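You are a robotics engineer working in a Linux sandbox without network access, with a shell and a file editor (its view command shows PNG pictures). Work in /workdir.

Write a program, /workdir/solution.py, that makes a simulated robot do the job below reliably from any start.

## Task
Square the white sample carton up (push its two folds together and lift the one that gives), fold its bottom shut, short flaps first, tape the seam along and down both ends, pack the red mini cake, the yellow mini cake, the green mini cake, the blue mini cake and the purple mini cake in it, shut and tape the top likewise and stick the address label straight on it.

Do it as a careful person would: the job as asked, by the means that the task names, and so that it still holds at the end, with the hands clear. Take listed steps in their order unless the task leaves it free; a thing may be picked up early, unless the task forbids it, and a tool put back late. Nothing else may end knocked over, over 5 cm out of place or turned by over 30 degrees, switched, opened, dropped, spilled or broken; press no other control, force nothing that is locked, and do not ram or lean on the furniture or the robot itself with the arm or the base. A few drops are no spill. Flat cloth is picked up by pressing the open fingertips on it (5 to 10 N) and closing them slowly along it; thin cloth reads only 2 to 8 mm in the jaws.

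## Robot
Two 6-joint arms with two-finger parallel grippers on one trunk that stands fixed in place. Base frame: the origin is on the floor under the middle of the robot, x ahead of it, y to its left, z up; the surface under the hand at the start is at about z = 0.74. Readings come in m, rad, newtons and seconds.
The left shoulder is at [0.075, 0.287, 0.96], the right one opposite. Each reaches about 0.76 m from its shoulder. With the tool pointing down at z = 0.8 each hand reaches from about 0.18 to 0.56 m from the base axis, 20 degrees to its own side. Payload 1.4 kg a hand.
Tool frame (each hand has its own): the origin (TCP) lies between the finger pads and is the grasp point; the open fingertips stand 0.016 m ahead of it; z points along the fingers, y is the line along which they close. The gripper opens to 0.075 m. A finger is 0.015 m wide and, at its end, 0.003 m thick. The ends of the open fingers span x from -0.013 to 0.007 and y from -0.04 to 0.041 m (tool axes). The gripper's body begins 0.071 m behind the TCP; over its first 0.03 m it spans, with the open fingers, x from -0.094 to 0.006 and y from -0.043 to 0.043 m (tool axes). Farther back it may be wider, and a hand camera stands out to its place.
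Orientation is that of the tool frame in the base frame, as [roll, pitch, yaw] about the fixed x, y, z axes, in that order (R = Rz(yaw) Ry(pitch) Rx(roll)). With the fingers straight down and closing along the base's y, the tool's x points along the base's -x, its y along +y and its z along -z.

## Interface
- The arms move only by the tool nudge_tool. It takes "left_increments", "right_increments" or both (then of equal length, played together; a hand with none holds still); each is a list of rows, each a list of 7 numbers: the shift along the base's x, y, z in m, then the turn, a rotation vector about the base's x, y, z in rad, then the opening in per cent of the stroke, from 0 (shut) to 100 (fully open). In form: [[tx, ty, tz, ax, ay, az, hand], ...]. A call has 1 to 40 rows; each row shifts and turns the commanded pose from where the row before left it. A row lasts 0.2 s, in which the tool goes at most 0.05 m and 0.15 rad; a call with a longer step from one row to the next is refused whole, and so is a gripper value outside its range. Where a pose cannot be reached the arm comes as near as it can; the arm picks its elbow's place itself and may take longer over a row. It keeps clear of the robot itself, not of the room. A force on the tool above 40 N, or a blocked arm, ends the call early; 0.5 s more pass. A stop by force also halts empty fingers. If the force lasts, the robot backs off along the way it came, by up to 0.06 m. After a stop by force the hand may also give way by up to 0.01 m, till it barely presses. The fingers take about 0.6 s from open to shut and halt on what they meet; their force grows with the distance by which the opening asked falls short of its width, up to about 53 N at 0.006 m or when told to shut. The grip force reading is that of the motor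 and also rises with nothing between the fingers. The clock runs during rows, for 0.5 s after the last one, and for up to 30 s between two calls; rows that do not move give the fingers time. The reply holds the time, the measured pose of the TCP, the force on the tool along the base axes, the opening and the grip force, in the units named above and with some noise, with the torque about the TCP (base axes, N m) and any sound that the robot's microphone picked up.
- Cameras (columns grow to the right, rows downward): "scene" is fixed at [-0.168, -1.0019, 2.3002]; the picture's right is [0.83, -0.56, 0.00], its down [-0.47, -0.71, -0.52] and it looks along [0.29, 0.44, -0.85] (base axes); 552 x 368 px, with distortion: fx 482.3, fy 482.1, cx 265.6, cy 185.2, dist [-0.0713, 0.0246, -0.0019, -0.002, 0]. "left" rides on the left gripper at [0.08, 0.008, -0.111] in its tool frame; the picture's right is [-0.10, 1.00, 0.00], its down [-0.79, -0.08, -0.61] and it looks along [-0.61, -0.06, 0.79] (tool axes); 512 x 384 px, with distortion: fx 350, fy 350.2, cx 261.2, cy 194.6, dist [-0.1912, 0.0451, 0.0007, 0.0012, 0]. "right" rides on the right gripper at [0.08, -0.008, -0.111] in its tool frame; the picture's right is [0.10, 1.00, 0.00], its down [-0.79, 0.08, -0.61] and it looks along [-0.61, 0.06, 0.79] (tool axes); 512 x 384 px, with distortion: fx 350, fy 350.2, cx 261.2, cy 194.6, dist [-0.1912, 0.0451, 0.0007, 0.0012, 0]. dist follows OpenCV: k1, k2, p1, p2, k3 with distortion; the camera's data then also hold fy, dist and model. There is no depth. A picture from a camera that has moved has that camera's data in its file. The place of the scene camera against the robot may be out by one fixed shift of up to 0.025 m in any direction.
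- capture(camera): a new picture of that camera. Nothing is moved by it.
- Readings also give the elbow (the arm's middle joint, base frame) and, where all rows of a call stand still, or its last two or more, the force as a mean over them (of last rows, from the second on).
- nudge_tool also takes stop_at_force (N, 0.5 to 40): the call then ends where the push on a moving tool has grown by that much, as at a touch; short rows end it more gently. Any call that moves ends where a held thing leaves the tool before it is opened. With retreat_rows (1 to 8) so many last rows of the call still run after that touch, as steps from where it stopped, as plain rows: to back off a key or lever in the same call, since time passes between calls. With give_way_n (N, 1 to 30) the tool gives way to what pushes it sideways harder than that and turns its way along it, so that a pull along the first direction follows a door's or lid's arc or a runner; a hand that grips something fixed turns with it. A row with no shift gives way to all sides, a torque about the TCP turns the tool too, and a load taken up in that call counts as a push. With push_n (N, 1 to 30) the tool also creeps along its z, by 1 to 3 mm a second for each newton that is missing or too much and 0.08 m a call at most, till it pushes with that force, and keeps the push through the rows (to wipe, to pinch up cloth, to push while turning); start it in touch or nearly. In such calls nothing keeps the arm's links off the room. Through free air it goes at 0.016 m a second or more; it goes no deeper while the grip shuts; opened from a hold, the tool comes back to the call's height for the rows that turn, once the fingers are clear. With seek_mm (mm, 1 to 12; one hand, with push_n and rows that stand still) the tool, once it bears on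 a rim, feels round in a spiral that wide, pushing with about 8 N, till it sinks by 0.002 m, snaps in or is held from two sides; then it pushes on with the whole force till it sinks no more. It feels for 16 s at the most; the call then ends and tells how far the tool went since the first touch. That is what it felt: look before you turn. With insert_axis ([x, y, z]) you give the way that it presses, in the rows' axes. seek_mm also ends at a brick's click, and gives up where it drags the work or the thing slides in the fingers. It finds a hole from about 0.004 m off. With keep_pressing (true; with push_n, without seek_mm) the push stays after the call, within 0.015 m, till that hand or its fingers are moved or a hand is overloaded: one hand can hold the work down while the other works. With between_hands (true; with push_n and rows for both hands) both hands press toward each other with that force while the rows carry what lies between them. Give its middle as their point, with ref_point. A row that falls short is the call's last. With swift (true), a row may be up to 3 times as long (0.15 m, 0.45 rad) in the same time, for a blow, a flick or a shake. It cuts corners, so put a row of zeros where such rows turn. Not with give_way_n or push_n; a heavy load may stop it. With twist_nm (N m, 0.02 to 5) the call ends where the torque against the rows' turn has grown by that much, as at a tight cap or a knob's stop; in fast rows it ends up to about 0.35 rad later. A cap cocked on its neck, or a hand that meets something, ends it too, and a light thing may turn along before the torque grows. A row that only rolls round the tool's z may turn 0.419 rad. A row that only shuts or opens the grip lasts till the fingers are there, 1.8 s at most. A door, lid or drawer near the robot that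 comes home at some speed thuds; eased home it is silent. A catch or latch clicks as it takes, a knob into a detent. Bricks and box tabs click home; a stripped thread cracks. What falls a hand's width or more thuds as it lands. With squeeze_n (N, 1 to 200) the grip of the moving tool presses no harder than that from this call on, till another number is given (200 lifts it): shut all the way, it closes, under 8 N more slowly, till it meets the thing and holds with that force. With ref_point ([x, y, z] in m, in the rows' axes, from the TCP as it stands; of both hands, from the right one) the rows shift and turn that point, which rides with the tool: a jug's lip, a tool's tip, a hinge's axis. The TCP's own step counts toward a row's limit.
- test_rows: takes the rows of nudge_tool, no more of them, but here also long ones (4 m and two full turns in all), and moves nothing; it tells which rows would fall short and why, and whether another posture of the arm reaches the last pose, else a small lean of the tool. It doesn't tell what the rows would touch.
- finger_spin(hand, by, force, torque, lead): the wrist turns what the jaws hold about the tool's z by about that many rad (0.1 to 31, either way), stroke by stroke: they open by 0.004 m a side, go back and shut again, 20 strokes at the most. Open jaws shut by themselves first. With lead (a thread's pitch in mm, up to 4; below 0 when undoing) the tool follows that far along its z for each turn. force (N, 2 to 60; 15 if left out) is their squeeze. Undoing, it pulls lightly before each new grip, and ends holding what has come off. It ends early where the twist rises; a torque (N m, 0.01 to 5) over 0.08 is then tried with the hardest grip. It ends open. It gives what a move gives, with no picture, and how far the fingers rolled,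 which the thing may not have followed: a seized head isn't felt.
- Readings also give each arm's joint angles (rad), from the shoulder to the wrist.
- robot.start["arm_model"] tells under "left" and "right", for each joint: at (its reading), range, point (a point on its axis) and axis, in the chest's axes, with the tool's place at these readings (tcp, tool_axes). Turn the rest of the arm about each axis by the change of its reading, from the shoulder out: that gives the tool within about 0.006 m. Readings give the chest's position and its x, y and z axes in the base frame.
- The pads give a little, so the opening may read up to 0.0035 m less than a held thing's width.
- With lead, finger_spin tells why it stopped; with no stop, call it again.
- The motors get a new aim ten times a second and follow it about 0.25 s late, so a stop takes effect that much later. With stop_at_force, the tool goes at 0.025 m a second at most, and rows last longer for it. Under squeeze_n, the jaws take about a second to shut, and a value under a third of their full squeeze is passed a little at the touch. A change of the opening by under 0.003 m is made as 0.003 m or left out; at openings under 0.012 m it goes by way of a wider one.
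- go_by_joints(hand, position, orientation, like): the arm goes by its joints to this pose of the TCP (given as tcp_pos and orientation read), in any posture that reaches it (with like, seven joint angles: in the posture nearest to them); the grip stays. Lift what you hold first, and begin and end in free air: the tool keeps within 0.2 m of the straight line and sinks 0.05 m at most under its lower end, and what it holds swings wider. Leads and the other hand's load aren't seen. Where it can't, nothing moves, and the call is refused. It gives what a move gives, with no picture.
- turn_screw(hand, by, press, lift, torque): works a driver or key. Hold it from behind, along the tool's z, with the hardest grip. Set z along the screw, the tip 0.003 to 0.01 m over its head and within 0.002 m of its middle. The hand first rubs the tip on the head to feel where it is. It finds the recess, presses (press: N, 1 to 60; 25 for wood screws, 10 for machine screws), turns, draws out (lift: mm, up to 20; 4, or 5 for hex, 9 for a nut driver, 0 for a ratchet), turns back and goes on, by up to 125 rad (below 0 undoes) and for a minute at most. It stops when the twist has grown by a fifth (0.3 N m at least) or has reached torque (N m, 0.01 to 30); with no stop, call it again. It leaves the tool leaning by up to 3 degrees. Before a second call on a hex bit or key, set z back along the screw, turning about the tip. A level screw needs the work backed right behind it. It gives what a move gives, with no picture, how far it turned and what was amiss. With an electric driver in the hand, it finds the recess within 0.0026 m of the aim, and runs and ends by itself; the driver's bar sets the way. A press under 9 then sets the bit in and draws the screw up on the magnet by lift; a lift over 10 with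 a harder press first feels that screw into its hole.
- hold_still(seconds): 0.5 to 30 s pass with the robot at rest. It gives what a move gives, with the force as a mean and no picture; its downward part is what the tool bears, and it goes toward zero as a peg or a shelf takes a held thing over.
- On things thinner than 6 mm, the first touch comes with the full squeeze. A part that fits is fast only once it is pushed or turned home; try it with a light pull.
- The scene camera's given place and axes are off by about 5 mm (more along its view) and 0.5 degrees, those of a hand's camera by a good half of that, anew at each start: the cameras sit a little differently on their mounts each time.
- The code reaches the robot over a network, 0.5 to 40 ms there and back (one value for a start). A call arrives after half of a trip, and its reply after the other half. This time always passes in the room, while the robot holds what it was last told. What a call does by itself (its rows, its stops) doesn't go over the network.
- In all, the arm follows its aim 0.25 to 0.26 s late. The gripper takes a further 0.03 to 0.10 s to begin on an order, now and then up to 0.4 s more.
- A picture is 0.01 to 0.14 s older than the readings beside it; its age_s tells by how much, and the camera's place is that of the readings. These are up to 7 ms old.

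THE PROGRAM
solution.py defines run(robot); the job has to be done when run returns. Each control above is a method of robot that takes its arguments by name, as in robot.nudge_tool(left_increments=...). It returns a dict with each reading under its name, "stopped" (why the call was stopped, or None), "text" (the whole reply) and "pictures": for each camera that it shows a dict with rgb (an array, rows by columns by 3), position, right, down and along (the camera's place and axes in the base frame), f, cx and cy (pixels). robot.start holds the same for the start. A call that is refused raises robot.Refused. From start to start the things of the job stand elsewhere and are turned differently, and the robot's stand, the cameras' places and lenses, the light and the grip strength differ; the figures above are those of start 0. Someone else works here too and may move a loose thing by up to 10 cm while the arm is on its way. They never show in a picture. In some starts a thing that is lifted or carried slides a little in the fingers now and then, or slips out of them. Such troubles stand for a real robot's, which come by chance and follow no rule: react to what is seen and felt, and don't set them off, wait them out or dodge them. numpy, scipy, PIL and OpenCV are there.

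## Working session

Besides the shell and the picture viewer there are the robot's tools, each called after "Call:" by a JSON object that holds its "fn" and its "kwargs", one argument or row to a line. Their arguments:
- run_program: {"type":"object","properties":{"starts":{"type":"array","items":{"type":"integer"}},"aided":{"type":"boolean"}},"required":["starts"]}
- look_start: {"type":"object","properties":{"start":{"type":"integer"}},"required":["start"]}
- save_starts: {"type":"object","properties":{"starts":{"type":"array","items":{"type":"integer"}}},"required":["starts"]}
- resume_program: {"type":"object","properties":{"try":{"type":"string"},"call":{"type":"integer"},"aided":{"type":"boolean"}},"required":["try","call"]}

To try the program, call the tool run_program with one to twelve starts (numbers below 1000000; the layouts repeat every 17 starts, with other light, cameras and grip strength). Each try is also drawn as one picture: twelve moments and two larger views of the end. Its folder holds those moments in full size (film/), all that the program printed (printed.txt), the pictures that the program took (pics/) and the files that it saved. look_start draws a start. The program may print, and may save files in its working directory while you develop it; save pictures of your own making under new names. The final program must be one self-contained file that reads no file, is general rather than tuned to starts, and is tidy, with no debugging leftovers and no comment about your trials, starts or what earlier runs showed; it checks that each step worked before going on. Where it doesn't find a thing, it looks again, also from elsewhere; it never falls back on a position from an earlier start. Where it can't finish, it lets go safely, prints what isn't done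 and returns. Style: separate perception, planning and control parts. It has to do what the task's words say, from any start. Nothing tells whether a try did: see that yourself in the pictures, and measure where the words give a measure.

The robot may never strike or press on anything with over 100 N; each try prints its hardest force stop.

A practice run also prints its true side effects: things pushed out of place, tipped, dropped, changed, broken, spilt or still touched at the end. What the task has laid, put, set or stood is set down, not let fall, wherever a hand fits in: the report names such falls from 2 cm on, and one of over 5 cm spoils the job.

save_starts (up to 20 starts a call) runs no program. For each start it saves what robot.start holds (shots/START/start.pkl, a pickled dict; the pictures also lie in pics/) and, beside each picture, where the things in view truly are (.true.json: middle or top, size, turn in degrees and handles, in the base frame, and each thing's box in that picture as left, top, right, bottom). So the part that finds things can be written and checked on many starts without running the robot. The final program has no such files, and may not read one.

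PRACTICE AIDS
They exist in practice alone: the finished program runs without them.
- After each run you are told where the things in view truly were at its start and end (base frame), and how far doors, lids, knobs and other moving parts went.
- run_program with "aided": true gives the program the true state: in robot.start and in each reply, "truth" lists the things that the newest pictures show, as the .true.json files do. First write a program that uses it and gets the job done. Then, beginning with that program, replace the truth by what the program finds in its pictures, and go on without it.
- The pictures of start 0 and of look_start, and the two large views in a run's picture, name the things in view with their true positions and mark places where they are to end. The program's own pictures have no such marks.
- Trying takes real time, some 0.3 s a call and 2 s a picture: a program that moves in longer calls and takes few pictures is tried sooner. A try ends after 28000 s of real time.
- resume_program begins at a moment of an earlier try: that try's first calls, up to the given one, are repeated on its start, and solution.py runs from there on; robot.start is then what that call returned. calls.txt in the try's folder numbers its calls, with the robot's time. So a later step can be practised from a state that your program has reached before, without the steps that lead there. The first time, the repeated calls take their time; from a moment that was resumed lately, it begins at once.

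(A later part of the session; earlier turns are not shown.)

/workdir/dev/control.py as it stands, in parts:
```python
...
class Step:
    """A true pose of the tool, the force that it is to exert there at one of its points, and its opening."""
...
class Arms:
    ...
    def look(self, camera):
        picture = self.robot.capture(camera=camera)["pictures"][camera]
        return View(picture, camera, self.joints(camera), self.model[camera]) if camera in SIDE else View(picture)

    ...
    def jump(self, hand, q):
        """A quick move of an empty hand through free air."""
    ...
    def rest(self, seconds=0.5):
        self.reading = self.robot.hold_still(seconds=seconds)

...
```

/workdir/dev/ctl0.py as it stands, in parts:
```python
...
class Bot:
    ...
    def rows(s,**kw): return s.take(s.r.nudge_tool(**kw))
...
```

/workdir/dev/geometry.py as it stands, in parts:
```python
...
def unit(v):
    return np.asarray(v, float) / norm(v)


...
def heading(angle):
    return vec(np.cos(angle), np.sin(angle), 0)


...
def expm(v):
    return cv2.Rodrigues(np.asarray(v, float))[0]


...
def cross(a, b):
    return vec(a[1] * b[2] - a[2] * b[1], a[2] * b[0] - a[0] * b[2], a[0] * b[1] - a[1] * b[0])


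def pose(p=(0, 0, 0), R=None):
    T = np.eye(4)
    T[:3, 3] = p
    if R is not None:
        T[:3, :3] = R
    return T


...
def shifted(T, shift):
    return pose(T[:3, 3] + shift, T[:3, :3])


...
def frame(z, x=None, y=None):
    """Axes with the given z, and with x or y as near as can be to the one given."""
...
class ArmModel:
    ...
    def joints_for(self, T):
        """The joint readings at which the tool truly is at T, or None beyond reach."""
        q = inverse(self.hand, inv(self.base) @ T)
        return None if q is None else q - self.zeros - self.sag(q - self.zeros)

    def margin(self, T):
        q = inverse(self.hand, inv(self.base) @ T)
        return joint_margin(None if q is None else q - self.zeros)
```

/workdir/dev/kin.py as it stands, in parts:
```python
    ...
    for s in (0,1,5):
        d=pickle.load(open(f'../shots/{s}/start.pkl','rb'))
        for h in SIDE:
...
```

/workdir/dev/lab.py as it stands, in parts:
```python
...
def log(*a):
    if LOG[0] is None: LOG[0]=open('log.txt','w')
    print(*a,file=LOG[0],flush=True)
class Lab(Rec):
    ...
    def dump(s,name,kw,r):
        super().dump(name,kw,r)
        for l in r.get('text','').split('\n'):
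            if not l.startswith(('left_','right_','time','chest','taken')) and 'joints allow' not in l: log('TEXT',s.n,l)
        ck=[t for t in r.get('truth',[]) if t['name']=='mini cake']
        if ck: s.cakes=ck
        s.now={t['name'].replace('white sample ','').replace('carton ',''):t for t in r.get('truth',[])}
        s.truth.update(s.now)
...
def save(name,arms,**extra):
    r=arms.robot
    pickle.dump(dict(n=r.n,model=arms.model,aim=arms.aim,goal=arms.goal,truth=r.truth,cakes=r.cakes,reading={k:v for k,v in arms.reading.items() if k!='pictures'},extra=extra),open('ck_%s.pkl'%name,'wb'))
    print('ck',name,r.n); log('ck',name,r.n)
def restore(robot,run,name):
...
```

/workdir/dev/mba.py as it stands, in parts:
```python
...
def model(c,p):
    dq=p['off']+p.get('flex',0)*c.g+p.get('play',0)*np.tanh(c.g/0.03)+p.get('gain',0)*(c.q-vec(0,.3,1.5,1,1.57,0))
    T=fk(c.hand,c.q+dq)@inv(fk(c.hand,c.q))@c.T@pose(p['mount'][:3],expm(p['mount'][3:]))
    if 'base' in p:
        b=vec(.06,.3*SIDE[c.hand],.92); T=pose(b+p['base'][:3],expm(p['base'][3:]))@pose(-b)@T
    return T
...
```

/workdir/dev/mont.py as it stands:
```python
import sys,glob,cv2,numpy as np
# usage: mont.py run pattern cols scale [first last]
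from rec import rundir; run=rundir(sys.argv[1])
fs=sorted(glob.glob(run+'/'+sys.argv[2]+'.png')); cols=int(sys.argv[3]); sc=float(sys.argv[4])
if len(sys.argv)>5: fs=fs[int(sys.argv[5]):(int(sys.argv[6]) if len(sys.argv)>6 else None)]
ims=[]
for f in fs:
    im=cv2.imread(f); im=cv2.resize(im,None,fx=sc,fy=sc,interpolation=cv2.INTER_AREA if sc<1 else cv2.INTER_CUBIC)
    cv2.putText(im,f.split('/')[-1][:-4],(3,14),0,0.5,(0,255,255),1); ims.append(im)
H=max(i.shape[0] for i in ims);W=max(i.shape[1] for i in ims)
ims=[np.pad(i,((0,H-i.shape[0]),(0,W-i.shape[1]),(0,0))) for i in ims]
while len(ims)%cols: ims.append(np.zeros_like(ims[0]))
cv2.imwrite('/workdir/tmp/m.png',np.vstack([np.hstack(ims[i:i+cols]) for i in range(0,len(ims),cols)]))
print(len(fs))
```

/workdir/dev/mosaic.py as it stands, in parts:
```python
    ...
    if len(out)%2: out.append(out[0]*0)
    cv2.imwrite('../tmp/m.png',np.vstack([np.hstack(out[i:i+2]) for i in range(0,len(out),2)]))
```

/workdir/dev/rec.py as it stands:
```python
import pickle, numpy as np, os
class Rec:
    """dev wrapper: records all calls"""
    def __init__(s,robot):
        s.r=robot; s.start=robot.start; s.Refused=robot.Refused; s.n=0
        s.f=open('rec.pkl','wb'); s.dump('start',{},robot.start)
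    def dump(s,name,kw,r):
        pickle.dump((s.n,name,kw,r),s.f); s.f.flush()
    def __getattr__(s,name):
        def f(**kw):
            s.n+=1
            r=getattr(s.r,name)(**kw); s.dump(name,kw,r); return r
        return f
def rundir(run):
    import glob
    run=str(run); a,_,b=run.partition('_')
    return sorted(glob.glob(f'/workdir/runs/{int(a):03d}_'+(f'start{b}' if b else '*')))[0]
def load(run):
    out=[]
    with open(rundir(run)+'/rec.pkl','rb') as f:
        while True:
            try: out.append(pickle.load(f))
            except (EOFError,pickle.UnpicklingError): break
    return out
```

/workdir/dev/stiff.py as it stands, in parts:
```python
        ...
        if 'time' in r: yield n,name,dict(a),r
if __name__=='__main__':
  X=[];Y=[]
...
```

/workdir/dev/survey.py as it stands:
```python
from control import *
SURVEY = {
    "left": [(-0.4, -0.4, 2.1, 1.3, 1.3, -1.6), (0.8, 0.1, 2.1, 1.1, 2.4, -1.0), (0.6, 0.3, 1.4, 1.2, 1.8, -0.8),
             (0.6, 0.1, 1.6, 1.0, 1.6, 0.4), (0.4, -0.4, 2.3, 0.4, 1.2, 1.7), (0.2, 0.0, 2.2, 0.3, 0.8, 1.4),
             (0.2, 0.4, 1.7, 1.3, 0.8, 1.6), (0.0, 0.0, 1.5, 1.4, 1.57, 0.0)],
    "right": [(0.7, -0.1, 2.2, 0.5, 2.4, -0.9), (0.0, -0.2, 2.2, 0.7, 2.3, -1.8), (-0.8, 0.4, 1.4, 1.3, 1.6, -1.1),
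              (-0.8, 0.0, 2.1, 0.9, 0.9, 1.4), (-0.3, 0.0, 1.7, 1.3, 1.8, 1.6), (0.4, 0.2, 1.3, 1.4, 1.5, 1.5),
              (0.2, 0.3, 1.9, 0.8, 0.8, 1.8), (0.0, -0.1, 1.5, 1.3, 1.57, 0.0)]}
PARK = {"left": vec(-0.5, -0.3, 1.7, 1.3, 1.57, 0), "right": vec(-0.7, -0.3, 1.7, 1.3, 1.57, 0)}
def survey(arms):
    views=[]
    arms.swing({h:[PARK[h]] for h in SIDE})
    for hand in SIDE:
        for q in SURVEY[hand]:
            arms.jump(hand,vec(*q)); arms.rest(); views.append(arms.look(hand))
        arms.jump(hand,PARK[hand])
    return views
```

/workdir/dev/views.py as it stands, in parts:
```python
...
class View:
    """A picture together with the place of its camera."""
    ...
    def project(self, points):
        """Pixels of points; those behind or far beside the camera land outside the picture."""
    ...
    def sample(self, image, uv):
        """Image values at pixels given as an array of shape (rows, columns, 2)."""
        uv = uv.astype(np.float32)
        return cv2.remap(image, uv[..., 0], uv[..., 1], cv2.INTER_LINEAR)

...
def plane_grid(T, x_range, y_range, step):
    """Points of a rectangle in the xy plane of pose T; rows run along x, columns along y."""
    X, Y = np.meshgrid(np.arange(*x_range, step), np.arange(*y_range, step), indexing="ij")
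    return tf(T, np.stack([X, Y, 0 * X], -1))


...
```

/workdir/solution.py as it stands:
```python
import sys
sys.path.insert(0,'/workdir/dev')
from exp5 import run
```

Call:
{"fn": "resume_program", "kwargs": {
  "try": "012_start3",
  "call": 87,
  "aided": true
}}

```text
start 3: the program crashed; ended at 153 s after 60 calls; force stops 0; side effects: none; picture: runs/014_start3/film.png
truly, at the start (base frame, m): white sample carton middle [0.372, -0.214, 0.742], turned -88.0 degrees; mini cake middle [0.294, 0.19, 0.76], turned 18.0 degrees; white sample carton inside top [0.327, -0.216, 0.828], turned -88.0 degrees; mini cake middle [0.327, 0.031, 0.76], turned -106.0 degrees; mini cake middle [0.42, -0.016, 0.76], turned -171.0 degrees; mini cake middle [0.541, -0.087, 0.76], turned 9.0 degrees; mini cake middle [0.376, 0.221, 0.76], turned -108.0 degrees; address label middle [0.537, 0.071, 0.815], turned -88.0 degrees; white sample carton left bottom flap middle [0.28, -0.183, 0.749], turned to 0.0 degrees (shut 90.0, open 0.0); white sample carton left wall middle [0.37, -0.179, 0.749], turned to 2.0 degrees (shut 90.0, open 0.0); white sample carton front bottom flap middle [0.278, -0.218, 0.742], turned to 0.0 degrees (shut 90.0, open 0.0); white sample carton left top flap middle [0.46, -0.175, 0.749], turned to 0.0 degrees (shut 90.0, open 0.0); white sample carton front top flap middle [0.465, -0.21, 0.742], turned to 0.0 degrees (shut 90.0, open 0.0); white sample carton back bottom flap middle [0.285, -0.388, 0.752], turned to 0.0 degrees (shut 90.0, open 0.0); white sample carton back wall middle [0.379, -0.384, 0.752], turned to 178.0 degrees (shut 90.0, open 0.0); white sample carton right bottom flap middle [0.29, -0.423, 0.745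], turned to -0.0 degrees (shut 90.0, open 0.0)
truly, at the end (base frame, m): white sample carton middle [0.374, -0.223, 0.742], turned -90.0 degrees; mini cake middle [0.327, 0.031, 0.76], turned -106.0 degrees; mini cake middle [0.42, -0.014, 0.76], turned -170.0 degrees; address label middle [0.537, 0.071, 0.815], turned -88.0 degrees; white sample carton right wall middle [0.373, -0.34, 0.829], turned to 93.1 degrees (shut 90.0, open 0.0); white sample carton right top flap middle [0.463, -0.341, 0.828], turned to 0.0 degrees (shut 90.0, open 0.0); white sample carton right bottom flap middle [0.283, -0.34, 0.828], turned to 0.2 degrees (shut 90.0, open 0.0); white sample carton back wall middle [0.374, -0.214, 0.915], turned to 86.9 degrees (shut 90.0, open 0.0); label feeder middle [0.563, 0.072, 0.777], turned -88.0 degrees; white sample carton left wall middle [0.374, -0.097, 0.828], turned to 93.1 degrees (shut 90.0, open 0.0); white sample carton back top flap middle [0.468, -0.215, 0.915], turned to 0.5 degrees (shut 90.0, open 0.0); white sample carton back bottom flap middle [0.28, -0.213, 0.915], turned to 0.0 degrees (shut 90.0, open 0.0); red tape gun middle [0.459, -0.624, 0.769], turned 12.0 degrees; white sample carton left bottom flap middle [0.285, -0.096, 0.828], turned to -0.0 degrees (shut 90.0, open 0.0); white sample carton front bottom flap middle [0.28, -0.223, 0.742], turned to 0.5 degrees (shut 90.0, open 0.0)
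truly, parts that move: white sample carton left bottom flap turns from 90 (shut) to 0 (open) degrees: 0 at the start, 0 to 0 on the way, -0 at the end; white sample carton left wall turns from 90 (shut) to 0 (open) degrees: 2 at the start, 2 to 135 on the way, 93.1 at the end; white sample carton front bottom flap turns from 90 (shut) to 0 (open) degrees: 0 at the start, 0 to 0.5 on the way, 0.5 at the end; white sample carton left top flap turns from 90 (shut) to 0 (open) degrees: 0 at the start, 0 to 0 on the way, 0 at the end; white sample carton front top flap turns from 90 (shut) to 0 (open) degrees: 0 at the start, 0 to 0 on the way, 0 at the end; white sample carton back bottom flap turns from 90 (shut) to 0 (open) degrees: 0 at the start, 0 to 0 on the way, 0 at the end; white sample carton back wall turns from 90 (shut) to 0 (open) degrees: 178 at the start, 45 to 178 on the way, 86.9 at the end; white sample carton right bottom flap turns from 90 (shut) to 0 (open) degrees: -0 at the start, -0 to 0.2 on the way, 0.2 at the end
ck over 138
Traceback (most recent call last):
  File "/workdir/dev/exp5.py", line 26, in run
    arms.go('right',shifted(arms.aimed('right'),.03*EZ)); arms.rest(1); show('free'); arms.rest(20); show('20s')
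    ~~~~~~~^^^^^^^^^^^^^^^^^^^^^^^^^^^^^^^^^^^^^^^^^^^^^
  File "/workdir/dev/control.py", line 126, in go
    return self.follow({hand: path}, **options)
           ~~~~~~~~~~~^^^^^^^^^^^^^^^^^^^^^^^^^
  File "/workdir/dev/control.py", line 116, in follow
    d, sent = difference(a.T, b.T), difference(self.command_for(hand, a), self.command_for(hand, b))
                                                                          ~~~~~~~~~~~~~~~~^^^^^^^^^
  File "/workdir/dev/control.py", line 85, in command_for
    raise Failure("a pose is beyond the reach of the %s arm" % hand)
geometry.Failure: a pose is beyond the reach of the right arm
```

```bash
cd /workdir/dev; cut -c1-230 ../runs/014_start3/log.txt | sed 's/[a-z][bt]f=-\?[0-9]\.[0-9] //g; s/kw=[0-9.]* //; s/np.int64//'; python mont.py 14 'pics/*' 3 1
```

```text
start [88] lw=112.2 rw=112.2 [0.374, -0.226, 0.744] yaw -90.0 tilt 1 [-141.6    0.8    3.5] [ 59.2   3.8 161.3] [-0.2  2.7 -3.5]
(112, 8) [89] lw=112.4 rw=112.4 [0.374, -0.226, 0.744] yaw -90.0 tilt 1 [-141.8    0.8    2.9] [ 60.    2.5 160. ] [-0.2  1.2 -7.4]
((116), 6) [92] lw=118.5 rw=118.5 [0.374, -0.226, 0.742] yaw -90.0 tilt 0 [-349.5    2.2  146.8] [ 41.4  -0.5 151.8] [ 0.1 -1.2 -2.7]
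((120), 6) [93] lw=122.2 rw=122.2 [0.374, -0.226, 0.742] yaw -90.0 tilt 0 [-348.9    1.9  146.7] [ 32.   -0.  146.4] [ 0. -1. -3.]
((124), 6) [94] lw=125.2 rw=125.2 [0.374, -0.226, 0.742] yaw -90.0 tilt 0 [-348.9    1.9  146.7] [ 23.8  -0.1 141.6] [ 0.  -0.3 -4. ]
((128), 6) [95] lw=128.7 rw=128.7 [0.374, -0.226, 0.742] yaw -90.0 tilt 0 [-348.9    1.9  146.7] [ 15.7   0.3 135.8] [-0.1  0.2 -4.7]
(128, 6) [96] lw=128.7 rw=128.7 [0.374, -0.226, 0.742] yaw -90.0 tilt 0 [-348.9    1.9  146.7] [ 15.7   0.3 135.8] [-0.1  0.2 -4.7]
held [97] lw=128.7 rw=128.7 [0.374, -0.226, 0.742] yaw -90.0 tilt 0 [-348.9    1.9  146.7] [ 15.7   0.3 135.8] [-0.1  0.2 -4.7]
((124), 2) [98] lw=126.1 rw=126.1 [0.374, -0.226, 0.742] yaw -90.0 tilt 0 [-348.9    1.9  146.7] [ 23.8  -0.5 140.6] [ 0.2 -1.   0.9]
((120), 2) [99] lw=122.5 rw=122.6 [0.374, -0.226, 0.742] yaw -90.0 tilt 0 [-348.9    1.9  146.7] [ 32.6  -0.2 146.4] [ 0.3 -1.3  1.5]
((116), 2) [100] lw=118.5 rw=118.5 [0.374, -0.226, 0.742] yaw -90.0 tilt 0 [-348.9    1.9  146.7] [ 43.2  -0.3 152.5] [ 0.2 -1.2  1.2]
((112), 2) [101] lw=114.3 rw=114.3 [0.374, -0.226, 0.742] yaw -90.0 tilt 0 [-348.9    1.9  146.7] [ 54.3  -0.7 157.7] [ 0.3 -1.1  1.1]
((108), 2) [102] lw=110.0 rw=110.0 [0.374, -0.226, 0.742] yaw -90.0 tilt 0 [-348.9    1.9  146.7] [ 66.1  -0.4 162.2] [ 0.2 -0.9  0.9]
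((104), 2) [103] lw=105.0 rw=105.0 [0.374, -0.226, 0.742] yaw -90.0 tilt 0 [-348.9    1.9  146.7] [ 80.1  -1.  166.1] [ 0.1 -0.4  0.2]
(104, 6) [104] lw=104.9 rw=104.9 [0.374, -0.226, 0.742] yaw -90.0 tilt 0 [-348.9    1.9  146.7] [ 79.6  -0.5 166. ] [ 0.1  0.2 -3.6]
((116), 6) [105] lw=116.6 rw=116.6 [0.374, -0.226, 0.742] yaw -90.0 tilt 0 [-348.9    1.9  146.7] [ 45.5  -0.2 154.1] [ 0.1  0.1 -4. ]
((120), 6) [106] lw=120.4 rw=120.4 [0.374, -0.226, 0.742] yaw -90.0 tilt 0 [-348.9    1.9  146.7] [ 35.6   0.3 149.2] [ 0.1  0.3 -4.5]
((124), 6) [107] lw=124.3 rw=124.3 [0.374, -0.226, 0.742] yaw -90.0 tilt 0 [-348.9    1.9  146.7] [ 26.2   0.6 143.8] [-0.   0.5 -5.2]
((128), 6) [108] lw=128.5 rw=128.5 [0.374, -0.226, 0.742] yaw -90.0 tilt 0 [-348.9    1.9  146.7] [ 16.1   0.2 136.2] [ 0.   0.4 -4.8]
(128, 6) [109] lw=128.6 rw=128.6 [0.374, -0.226, 0.742] yaw -90.0 tilt 0 [-348.9    1.9  146.7] [ 16.1   0.7 136.1] [-0.   0.4 -4.7]
held [110] lw=128.6 rw=128.6 [0.374, -0.226, 0.742] yaw -90.0 tilt 0 [-348.9    1.9  146.7] [ 16.1   0.7 136.1] [-0.   0.4 -4.7]
((124), 2) [111] lw=126.1 rw=126.1 [0.374, -0.226, 0.742] yaw -90.0 tilt 0 [-348.9    1.9  146.7] [ 24.1  -0.5 140.7] [ 0.2 -0.9  0.8]
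((120), 2) [112] lw=122.7 rw=122.7 [0.374, -0.226, 0.742] yaw -90.0 tilt 0 [-348.9    1.9  146.7] [ 33.2  -0.8 146. ] [ 0.3 -1.2  1.5]
((116), 2) [113] lw=118.6 rw=118.6 [0.374, -0.226, 0.742] yaw -90.0 tilt 0 [-348.9    1.9  146.7] [ 44.6  -0.4 152.3] [ 0.2 -1.   1. ]
((112), 2) [114] lw=114.6 rw=114.6 [0.374, -0.226, 0.742] yaw -90.0 tilt 0 [-348.9    1.9  146.7] [ 55.   -0.8 156.9] [ 0.2 -1.1  1.3]
((108), 2) [115] lw=110.0 rw=110.0 [0.374, -0.226, 0.742] yaw -90.0 tilt 0 [-348.9    1.9  146.7] [ 67.4  -0.9 161.9] [ 0.2 -0.7  0.7]
((104), 2) [116] lw=105.4 rw=105.4 [0.374, -0.226, 0.742] yaw -90.0 tilt 0 [-348.9    1.9  146.7] [ 79.4  -0.5 166.1] [ 0.1 -0.5  0.4]
(104, 6) [117] lw=105.4 rw=105.4 [0.374, -0.226, 0.742] yaw -90.0 tilt 0 [-348.9    1.9  146.7] [ 79.6  -0.1 165.4] [ 0.1  0.1 -3.3]
((116), 6) [118] lw=117.7 rw=117.7 [0.374, -0.226, 0.742] yaw -90.0 tilt 0 [-348.9    1.9  146.7] [ 44.7   0.8 153.2] [ 0.  -0.2 -3.5]
((120), 6) [119] lw=121.6 rw=121.6 [0.374, -0.226, 0.742] yaw -90.0 tilt 0 [-348.9    1.9  146.7] [ 34.4   0.3 147.6] [ 0.  -0.2 -3.5]
((124), 6) [120] lw=125.0 rw=125.0 [0.374, -0.226, 0.742] yaw -90.0 tilt 0 [-348.9    1.9  146.7] [ 25.4   0.  141.7] [ 0.   0.1 -4.1]
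((128), 6) [121] lw=128.6 rw=128.6 [0.374, -0.226, 0.742] yaw -90.0 tilt 0 [-348.9    1.9  146.7] [ 16.   -0.1 135.6] [ 0.   0.3 -4.4]
((132), 6) [122] lw=132.6 rw=132.6 [0.374, -0.226, 0.742] yaw -90.0 tilt 0 [-348.9    1.9  146.7] [  7.2   0.3 128.7] [-0.   0.5 -5. ]
((136), 6) [123] lw=135.0 rw=135.0 [0.374, -0.226, 0.742] yaw -90.0 tilt 0 [-348.9    1.9  146.7] [  1.6   0.5 123.5] [-0.   1.4 -7.4]
((140), 6) [124] lw=135.0 rw=135.0 [0.374, -0.226, 0.742] yaw -90.0 tilt 0 [-348.9    1.9  146.7] [  0.6  -0.2 123.1] [  0.1   3.9 -13.2]
((144), 6) [125] lw=135.0 rw=135.0 [0.374, -0.226, 0.742] yaw -90.0 tilt 0 [-348.9    1.9  146.7] [  0.3   0.5 122.8] [  0.2   6.3 -18.9]
(145, 6) [126] lw=135.0 rw=135.0 [0.374, -0.226, 0.742] yaw -90.0 tilt 0 [-348.9    1.9  146.7] [ -0.3  -0.3 122.7] [  0.2   6.7 -20.2]
held [127] lw=135.0 rw=135.0 [0.374, -0.226, 0.742] yaw -90.0 tilt 0 [-348.9    1.9  146.7] [ -0.3  -0.3 122.7] [  0.2   6.7 -20.2]
((141), 2) [128] lw=135.0 rw=135.0 [0.374, -0.223, 0.742] yaw -90.0 tilt 0 [-348.9    1.9  146.7] [ -1.7  -0.5 122.8] [ 0.1  3.5 -9.6]
((137), 2) [129] lw=135.0 rw=135.0 [0.374, -0.223, 0.742] yaw -90.0 tilt 0 [-348.9    1.9  146.7] [ -0.4  -0.1 123.4] [-0.   1.3 -3.5]
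((133), 2) [130] lw=132.9 rw=132.9 [0.374, -0.223, 0.742] yaw -90.0 tilt 0 [-348.9    1.9  146.7] [  5.5  -0.4 127.5] [ 0.   0.2 -1. ]
((129), 2) [131] lw=130.4 rw=130.4 [0.374, -0.223, 0.742] yaw -90.0 tilt 0 [-348.9    1.9  146.7] [ 13.3  -0.8 132.6] [ 0.1 -0.5  0.4]
((125), 2) [132] lw=126.6 rw=126.6 [0.374, -0.223, 0.742] yaw -90.0 tilt 0 [-348.9    1.9  146.7] [ 23.3  -0.7 137.9] [ 0.2 -0.6  1.2]
((121), 2) [133] lw=123.0 rw=123.0 [0.374, -0.223, 0.742] yaw -90.0 tilt 0 [-348.9    1.9  146.7] [ 32.6  -0.8 142.8] [ 0.3 -0.9  2.2]
((117), 2) [134] lw=118.9 rw=118.9 [0.374, -0.223, 0.742] yaw -90.0 tilt 0 [-348.9    1.9  146.7] [ 43.6  -0.8 148.4] [ 0.3 -0.8  2.2]
((113), 2) [135] lw=114.7 rw=114.7 [0.374, -0.223, 0.742] yaw -90.0 tilt 0 [-348.9    1.9  146.7] [ 54.8  -0.5 153.1] [ 0.2 -0.8  2.4]
((109), 2) [136] lw=110.4 rw=110.4 [0.374, -0.223, 0.742] yaw -90.0 tilt 0 [-348.9    1.9  146.7] [ 65.9   0.2 159.1] [ 0.2 -0.6  1.5]
((105), 2) [137] lw=106.2 rw=106.2 [0.374, -0.223, 0.742] yaw -90.0 tilt 0 [-348.9    1.9  146.7] [ 77.   -0.  163.2] [ 0.1 -0.6  1.3]
(104, 6) [138] lw=105.2 rw=105.2 [0.374, -0.223, 0.742] yaw -90.0 tilt 0 [-348.9    1.9  146.7] [ 79.7   1.  161.7] [ 0.  -0.2 -1.3]
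ck over 138
(100, 0) [139] lw=97.6 rw=97.6 [0.374, -0.223, 0.742] yaw -90.0 tilt 0 [-348.9    1.9  146.7] [ 94.   -0.3 174.1] [-0.1  0.5 -0.9]
(95, 0) [140] lw=93.8 rw=93.8 [0.374, -0.223, 0.742] yaw -90.0 tilt 0 [-348.9    1.9  146.7] [107.6  -0.  176.2] [-0.2  0.2 -0.8]
(90, 0) [141] lw=93.1 rw=93.1 [0.374, -0.223, 0.742] yaw -90.0 tilt 0 [-348.9    1.9  146.7] [122.1   0.1 177.6] [-0.3  0.1 -1.1]
(85, 0) [142] lw=93.1 rw=93.1 [0.374, -0.223, 0.742] yaw -90.0 tilt 0 [-348.9    1.9  146.7] [136.1   0.8 176.8] [-0.3 -0.1 -0.8]
(80, 0) [143] lw=93.1 rw=93.1 [0.374, -0.223, 0.742] yaw -90.0 tilt 0 [-348.9    1.9  146.7] [151.2   0.1 175. ] [-0.3 -0.1 -0.9]
(75, 0) [144] lw=93.1 rw=93.1 [0.374, -0.223, 0.742] yaw -90.0 tilt 0 [-348.9    1.9  146.7] [166.4   0.4 171.2] [-0.3  0.  -0.8]
(70, 0) [145] lw=93.1 rw=93.1 [0.374, -0.223, 0.742] yaw -90.0 tilt 0 [-348.9    1.9  146.7] [180.9   1.  167.6] [-0.4  0.2 -1.2]
(65, 0) [146] lw=93.1 rw=93.1 [0.374, -0.223, 0.742] yaw -90.0 tilt 0 [-348.9    1.9  146.7] [195.    0.7 161.5] [-0.4  0.2 -1.1]
(60, 0) [147] lw=93.1 rw=93.1 [0.374, -0.223, 0.742] yaw -90.0 tilt 0 [-348.9    1.9  146.7] [207.5   1.  154.5] [-0.4  0.  -0.8]
3
```

```bash
cd /workdir/dev
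ls ../runs/004_start6/pics | grep png | tr '\n' ' '; python mont.py 4 'pics/*right' 3 1.2 1 10
```

```text
000_left.png 000_right.png 000_scene.png 038_right.png 041_right.png 045_right.png 048_right.png 052_right.png 055_right.png 058_right.png 062_right.png 8
```

View /workdir/tmp/m.png

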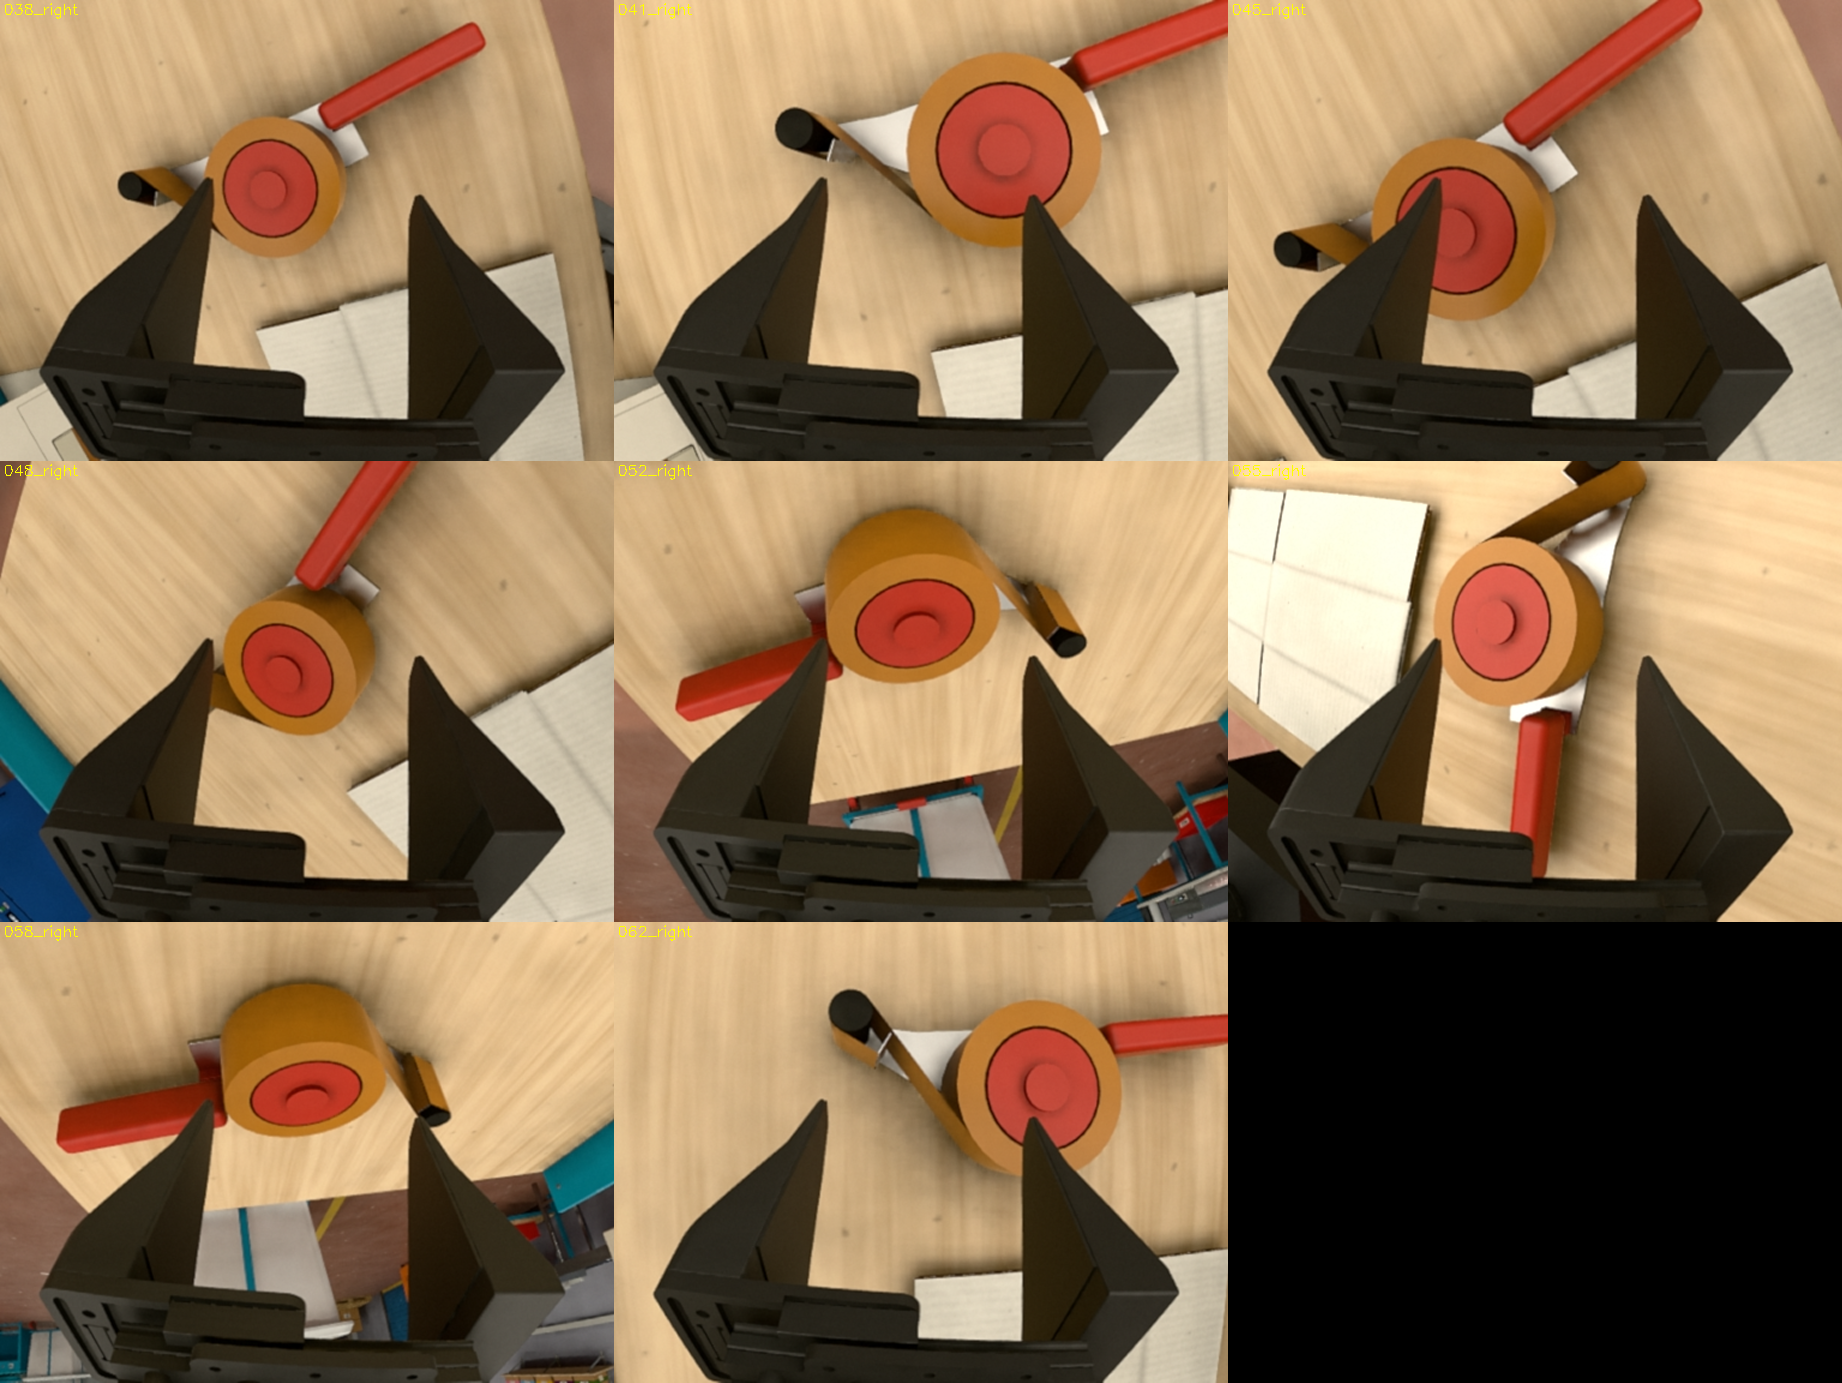

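```bash
cd /workdir/dev; cat > layouts.py <<'E'
from lab import *
import glob
def truth(s):
    d={}; cakes={}
    for f in glob.glob(f'../shots/{s}/pics/*.true.json'):
        j=json.load(open(f)); j=j if isinstance(j,list) else j.get('things',j)
        for t in j:
            if t['name']=='mini cake': cakes[tuple(t['centre'])]=t
            else: d[t['name'].replace('white sample ','').replace('carton ','')]=t
    return d,list(cakes.values())
if __name__=='__main__':
  ims=[]
  for s in range(17):
    st=pickle.load(open(f'../shots/{s}/start.pkl','rb')); v=View(st['pictures']['scene'])
    step=.004; g=plane_grid(pose((0,0,.745)),(0,1.0),(-.9,.5),step); im=v.sample(v.rgb,v.project(g)).copy()
    px=lambda p:(int((p[1]+.9)/step),int(p[0]/step))
    d,ck=truth(s)
    for k in np.arange(0,1,.1): cv2.line(im,px((k,-.9)),px((k,-.87)),(0,0,0)); cv2.line(im,px((k,-.01)),px((k,.01)),(0,0,0))
    for n in ('label feeder','red tape gun','carton'):
        if n in d:
            t=d[n]; a=heading(t['yaw']*DEG); b=cross(EZ,a); c=vec(*t['centre']); L,W=t['size'][:2]
            if n=='carton': c=c+.085*a; L,W=.41,.27
            cv2.polylines(im,[np.array([px(c+i*L/2*a+j*W/2*b) for i,j in ((1,1),(1,-1),(-1,-1),(-1,1))])],1,(255,0,255))
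    for t in ck: cv2.circle(im,px(t['centre']),7,(0,0,255))
    for y in (.3,-.3): cv2.circle(im,px((.06,y)),5,(0,255,0),-1)
    im=im[::-1,::-1,::-1].copy(); cv2.putText(im,str(s),(3,16),0,.6,(0,255,255),2); ims.append(im)
  ims+=[ims[0]*0]*3
  cv2.imwrite('../tmp/m.png',np.vstack([np.hstack(ims[i:i+5]) for i in range(0,20,5)]))
E
python layouts.py
```

```text
(no output)
```

View /workdir/tmp/m.png

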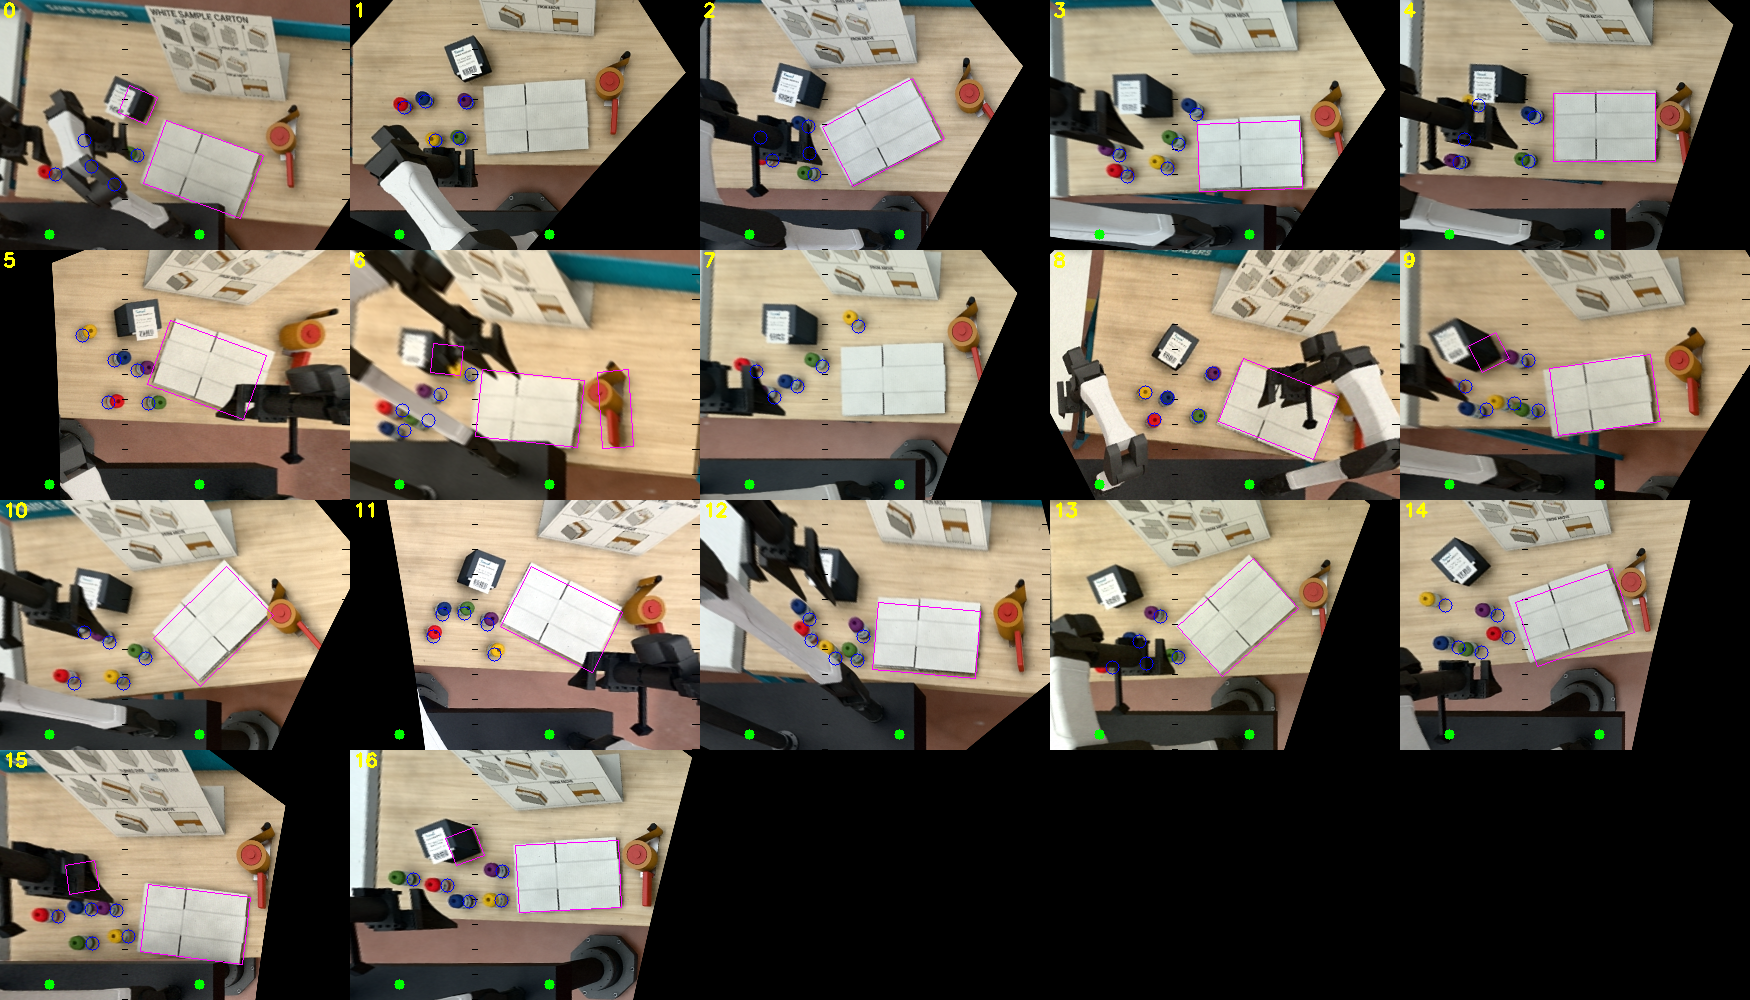

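```bash
cd /workdir/dev; cat >> lab.py <<'E'
def camera_pose(arms,hand,eye,target,up):
    """tool pose that puts the camera at eye looking at target"""
    s=SIDE[hand]; C=pose((.08,.008*s,-.111),frame(vec(-.61,-.06*s,.79),x=vec(-.1*s,1,0)))
    return pose(eye,frame(np.asarray(target)-eye,y=up))@inv(C)
def aim_camera(arms,hand,eye,target):
    c=[camera_pose(arms,hand,np.asarray(eye,float),np.asarray(target,float),expm(unit(np.asarray(target)-eye)*a)@vec(.3,.2,1)) for a in np.arange(0,6.28,.2)]
    T=max(c,key=arms.model[hand].margin); return T,arms.model[hand].margin(T)
def shot(arms,hand,eye,target,views):
    T,m=aim_camera(arms,hand,eye,target)
    if m<.02: log('no view',eye,m); return
    arms.jump(hand,arms.model[hand].joints_for(T)); arms.rest(); views.append(arms.look(hand)); pickle.dump(views,open('views.pkl','wb'))
E
cat > exp6.py <<'E'
from lab import *
def run(robot):
    r,arms,_=restore(robot,'6_3','survey')
    g=r.truth['red tape gun']; log(g)
    gx=heading(g['yaw']*DEG); gy=cross(EZ,gx); c=vec(*g['centre']); views=[]
    G=lambda a,b,z: c+a*gx+b*gy+z*EZ
    for eye,t in ((G(0,0,.33),G(0,0,0)),(G(.12,0,.2),G(.12,0,0)),(G(.06,.16,.2),G(.1,0,0)),(G(-.15,.05,.22),G(-.08,0,0)),(G(-.05,-.15,.22),G(0,0,0))):
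        shot(arms,'right',eye,t,views)
    h=vec(*g['handles'][0]); log((h-c)@np.c_[gx,gy,EZ])
    save('looked',arms)
E
sed -i 's/exp5/exp6/' ../solution.py; python -c "import exp6"
```

```text
(no output)
```

Call:
{"fn": "resume_program", "kwargs": {
  "try": "006_start3",
  "call": 51,
  "aided": true
}}

```text
start 3: the program ran to its end; ended at 53 s after 12 calls; force stops 0; side effects: none; picture: runs/015_start3/film.png
truly, at the start (base frame, m): white sample carton middle [0.372, -0.214, 0.742], turned -88.0 degrees; mini cake middle [0.294, 0.19, 0.76], turned 18.0 degrees; white sample carton inside top [0.327, -0.216, 0.828], turned -88.0 degrees; mini cake middle [0.327, 0.031, 0.76], turned -106.0 degrees; mini cake middle [0.42, -0.016, 0.76], turned -171.0 degrees; mini cake middle [0.541, -0.087, 0.76], turned 9.0 degrees; mini cake middle [0.376, 0.221, 0.76], turned -108.0 degrees; address label middle [0.537, 0.071, 0.815], turned -88.0 degrees; white sample carton left bottom flap middle [0.28, -0.183, 0.749], turned to 0.0 degrees (shut 90.0, open 0.0); white sample carton left wall middle [0.37, -0.179, 0.749], turned to 2.0 degrees (shut 90.0, open 0.0); white sample carton front bottom flap middle [0.278, -0.218, 0.742], turned to 0.0 degrees (shut 90.0, open 0.0); white sample carton left top flap middle [0.46, -0.175, 0.749], turned to 0.0 degrees (shut 90.0, open 0.0); white sample carton front top flap middle [0.465, -0.21, 0.742], turned to 0.0 degrees (shut 90.0, open 0.0); white sample carton back bottom flap middle [0.285, -0.388, 0.752], turned to 0.0 degrees (shut 90.0, open 0.0); white sample carton back wall middle [0.379, -0.384, 0.752], turned to 178.0 degrees (shut 90.0, open 0.0); white sample carton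 right bottom flap middle [0.29, -0.423, 0.745], turned to -0.0 degrees (shut 90.0, open 0.0)
truly, at the end (base frame, m): white sample carton inside top [0.327, -0.216, 0.828], turned -88.0 degrees; mini cake middle [0.327, 0.031, 0.76], turned -106.0 degrees; mini cake middle [0.42, -0.016, 0.76], turned -171.0 degrees; mini cake middle [0.541, -0.087, 0.76], turned 9.0 degrees; red tape gun middle [0.47, -0.594, 0.769], turned 13.0 degrees; white sample carton right bottom flap middle [0.29, -0.423, 0.745], turned to -0.0 degrees (shut 90.0, open 0.0); white sample carton back bottom flap middle [0.285, -0.388, 0.752], turned to 0.0 degrees (shut 90.0, open 0.0); white sample carton back wall middle [0.379, -0.384, 0.752], turned to 178.0 degrees (shut 90.0, open 0.0); white sample carton back top flap middle [0.473, -0.38, 0.752], turned to 0.0 degrees (shut 90.0, open 0.0); white sample carton front bottom flap middle [0.278, -0.218, 0.742], turned to 0.0 degrees (shut 90.0, open 0.0)
truly, parts that move: white sample carton left bottom flap turns from 90 (shut) to 0 (open) degrees: 0 at the start, 0 to 0 on the way, 0 at the end; white sample carton left wall turns from 90 (shut) to 0 (open) degrees: 2 at the start, 2 to 2 on the way, 2 at the end; white sample carton front bottom flap turns from 90 (shut) to 0 (open) degrees: 0 at the start, 0 to 0 on the way, 0 at the end; white sample carton left top flap turns from 90 (shut) to 0 (open) degrees: 0 at the start, 0 to 0 on the way, 0 at the end; white sample carton front top flap turns from 90 (shut) to 0 (open) degrees: 0 at the start, 0 to 0 on the way, 0 at the end; white sample carton back bottom flap turns from 90 (shut) to 0 (open) degrees: 0 at the start, 0 to 0 on the way, 0 at the end; white sample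 carton back wall turns from 90 (shut) to 0 (open) degrees: 178 at the start, 178 to 178 on the way, 178 at the end; white sample carton right bottom flap turns from 90 (shut) to 0 (open) degrees: -0 at the start, -0 to -0 on the way, -0 at the end
ck looked 63
```

```bash
cd /workdir/dev; cat ../runs/015_start3/log.txt; cat > gunlook.py <<'E'
from lab import *
V=pickle.load(open(rundir('15')+'/views.pkl','rb'))
G=pose((.459,-.624,0),rz(12*DEG)); step=.0005; rows=[]
for z in (.793,.742):
    ims=[]
    for v in V[:4]:
        g=plane_grid(shifted(G,z*EZ),(-.18,.18),(-.09,.09),step); im=v.sample(v.rgb,v.project(g)).copy()
        for k in range(0,720,40): cv2.line(im,(0,k),(6,k),(0,0,255)); cv2.line(im,(177,k),(183,k),(0,0,255))
        for k in range(20,360,40): cv2.line(im,(k,357),(k,363),(0,0,255))
        ims.append(im[::-1,::-1,::-1])
    rows.append(np.hstack(ims))
cv2.imwrite('../tmp/m.png',np.vstack(rows))
E
python gunlook.py
```

```text
{'name': 'red tape gun', 'centre': [0.459, -0.624, 0.769], 'size': [0.307, 0.125, 0.058], 'yaw': 12.0, 'tilt': 0, 'foot_top_z': [0.74, 0.798], 'handles': [[0.372, -0.661, 0.769]]}
no view [ 0.441 -0.781  0.989] -0.36009031117743984
[-0.093 -0.018  0.   ]
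ck looked 63
```

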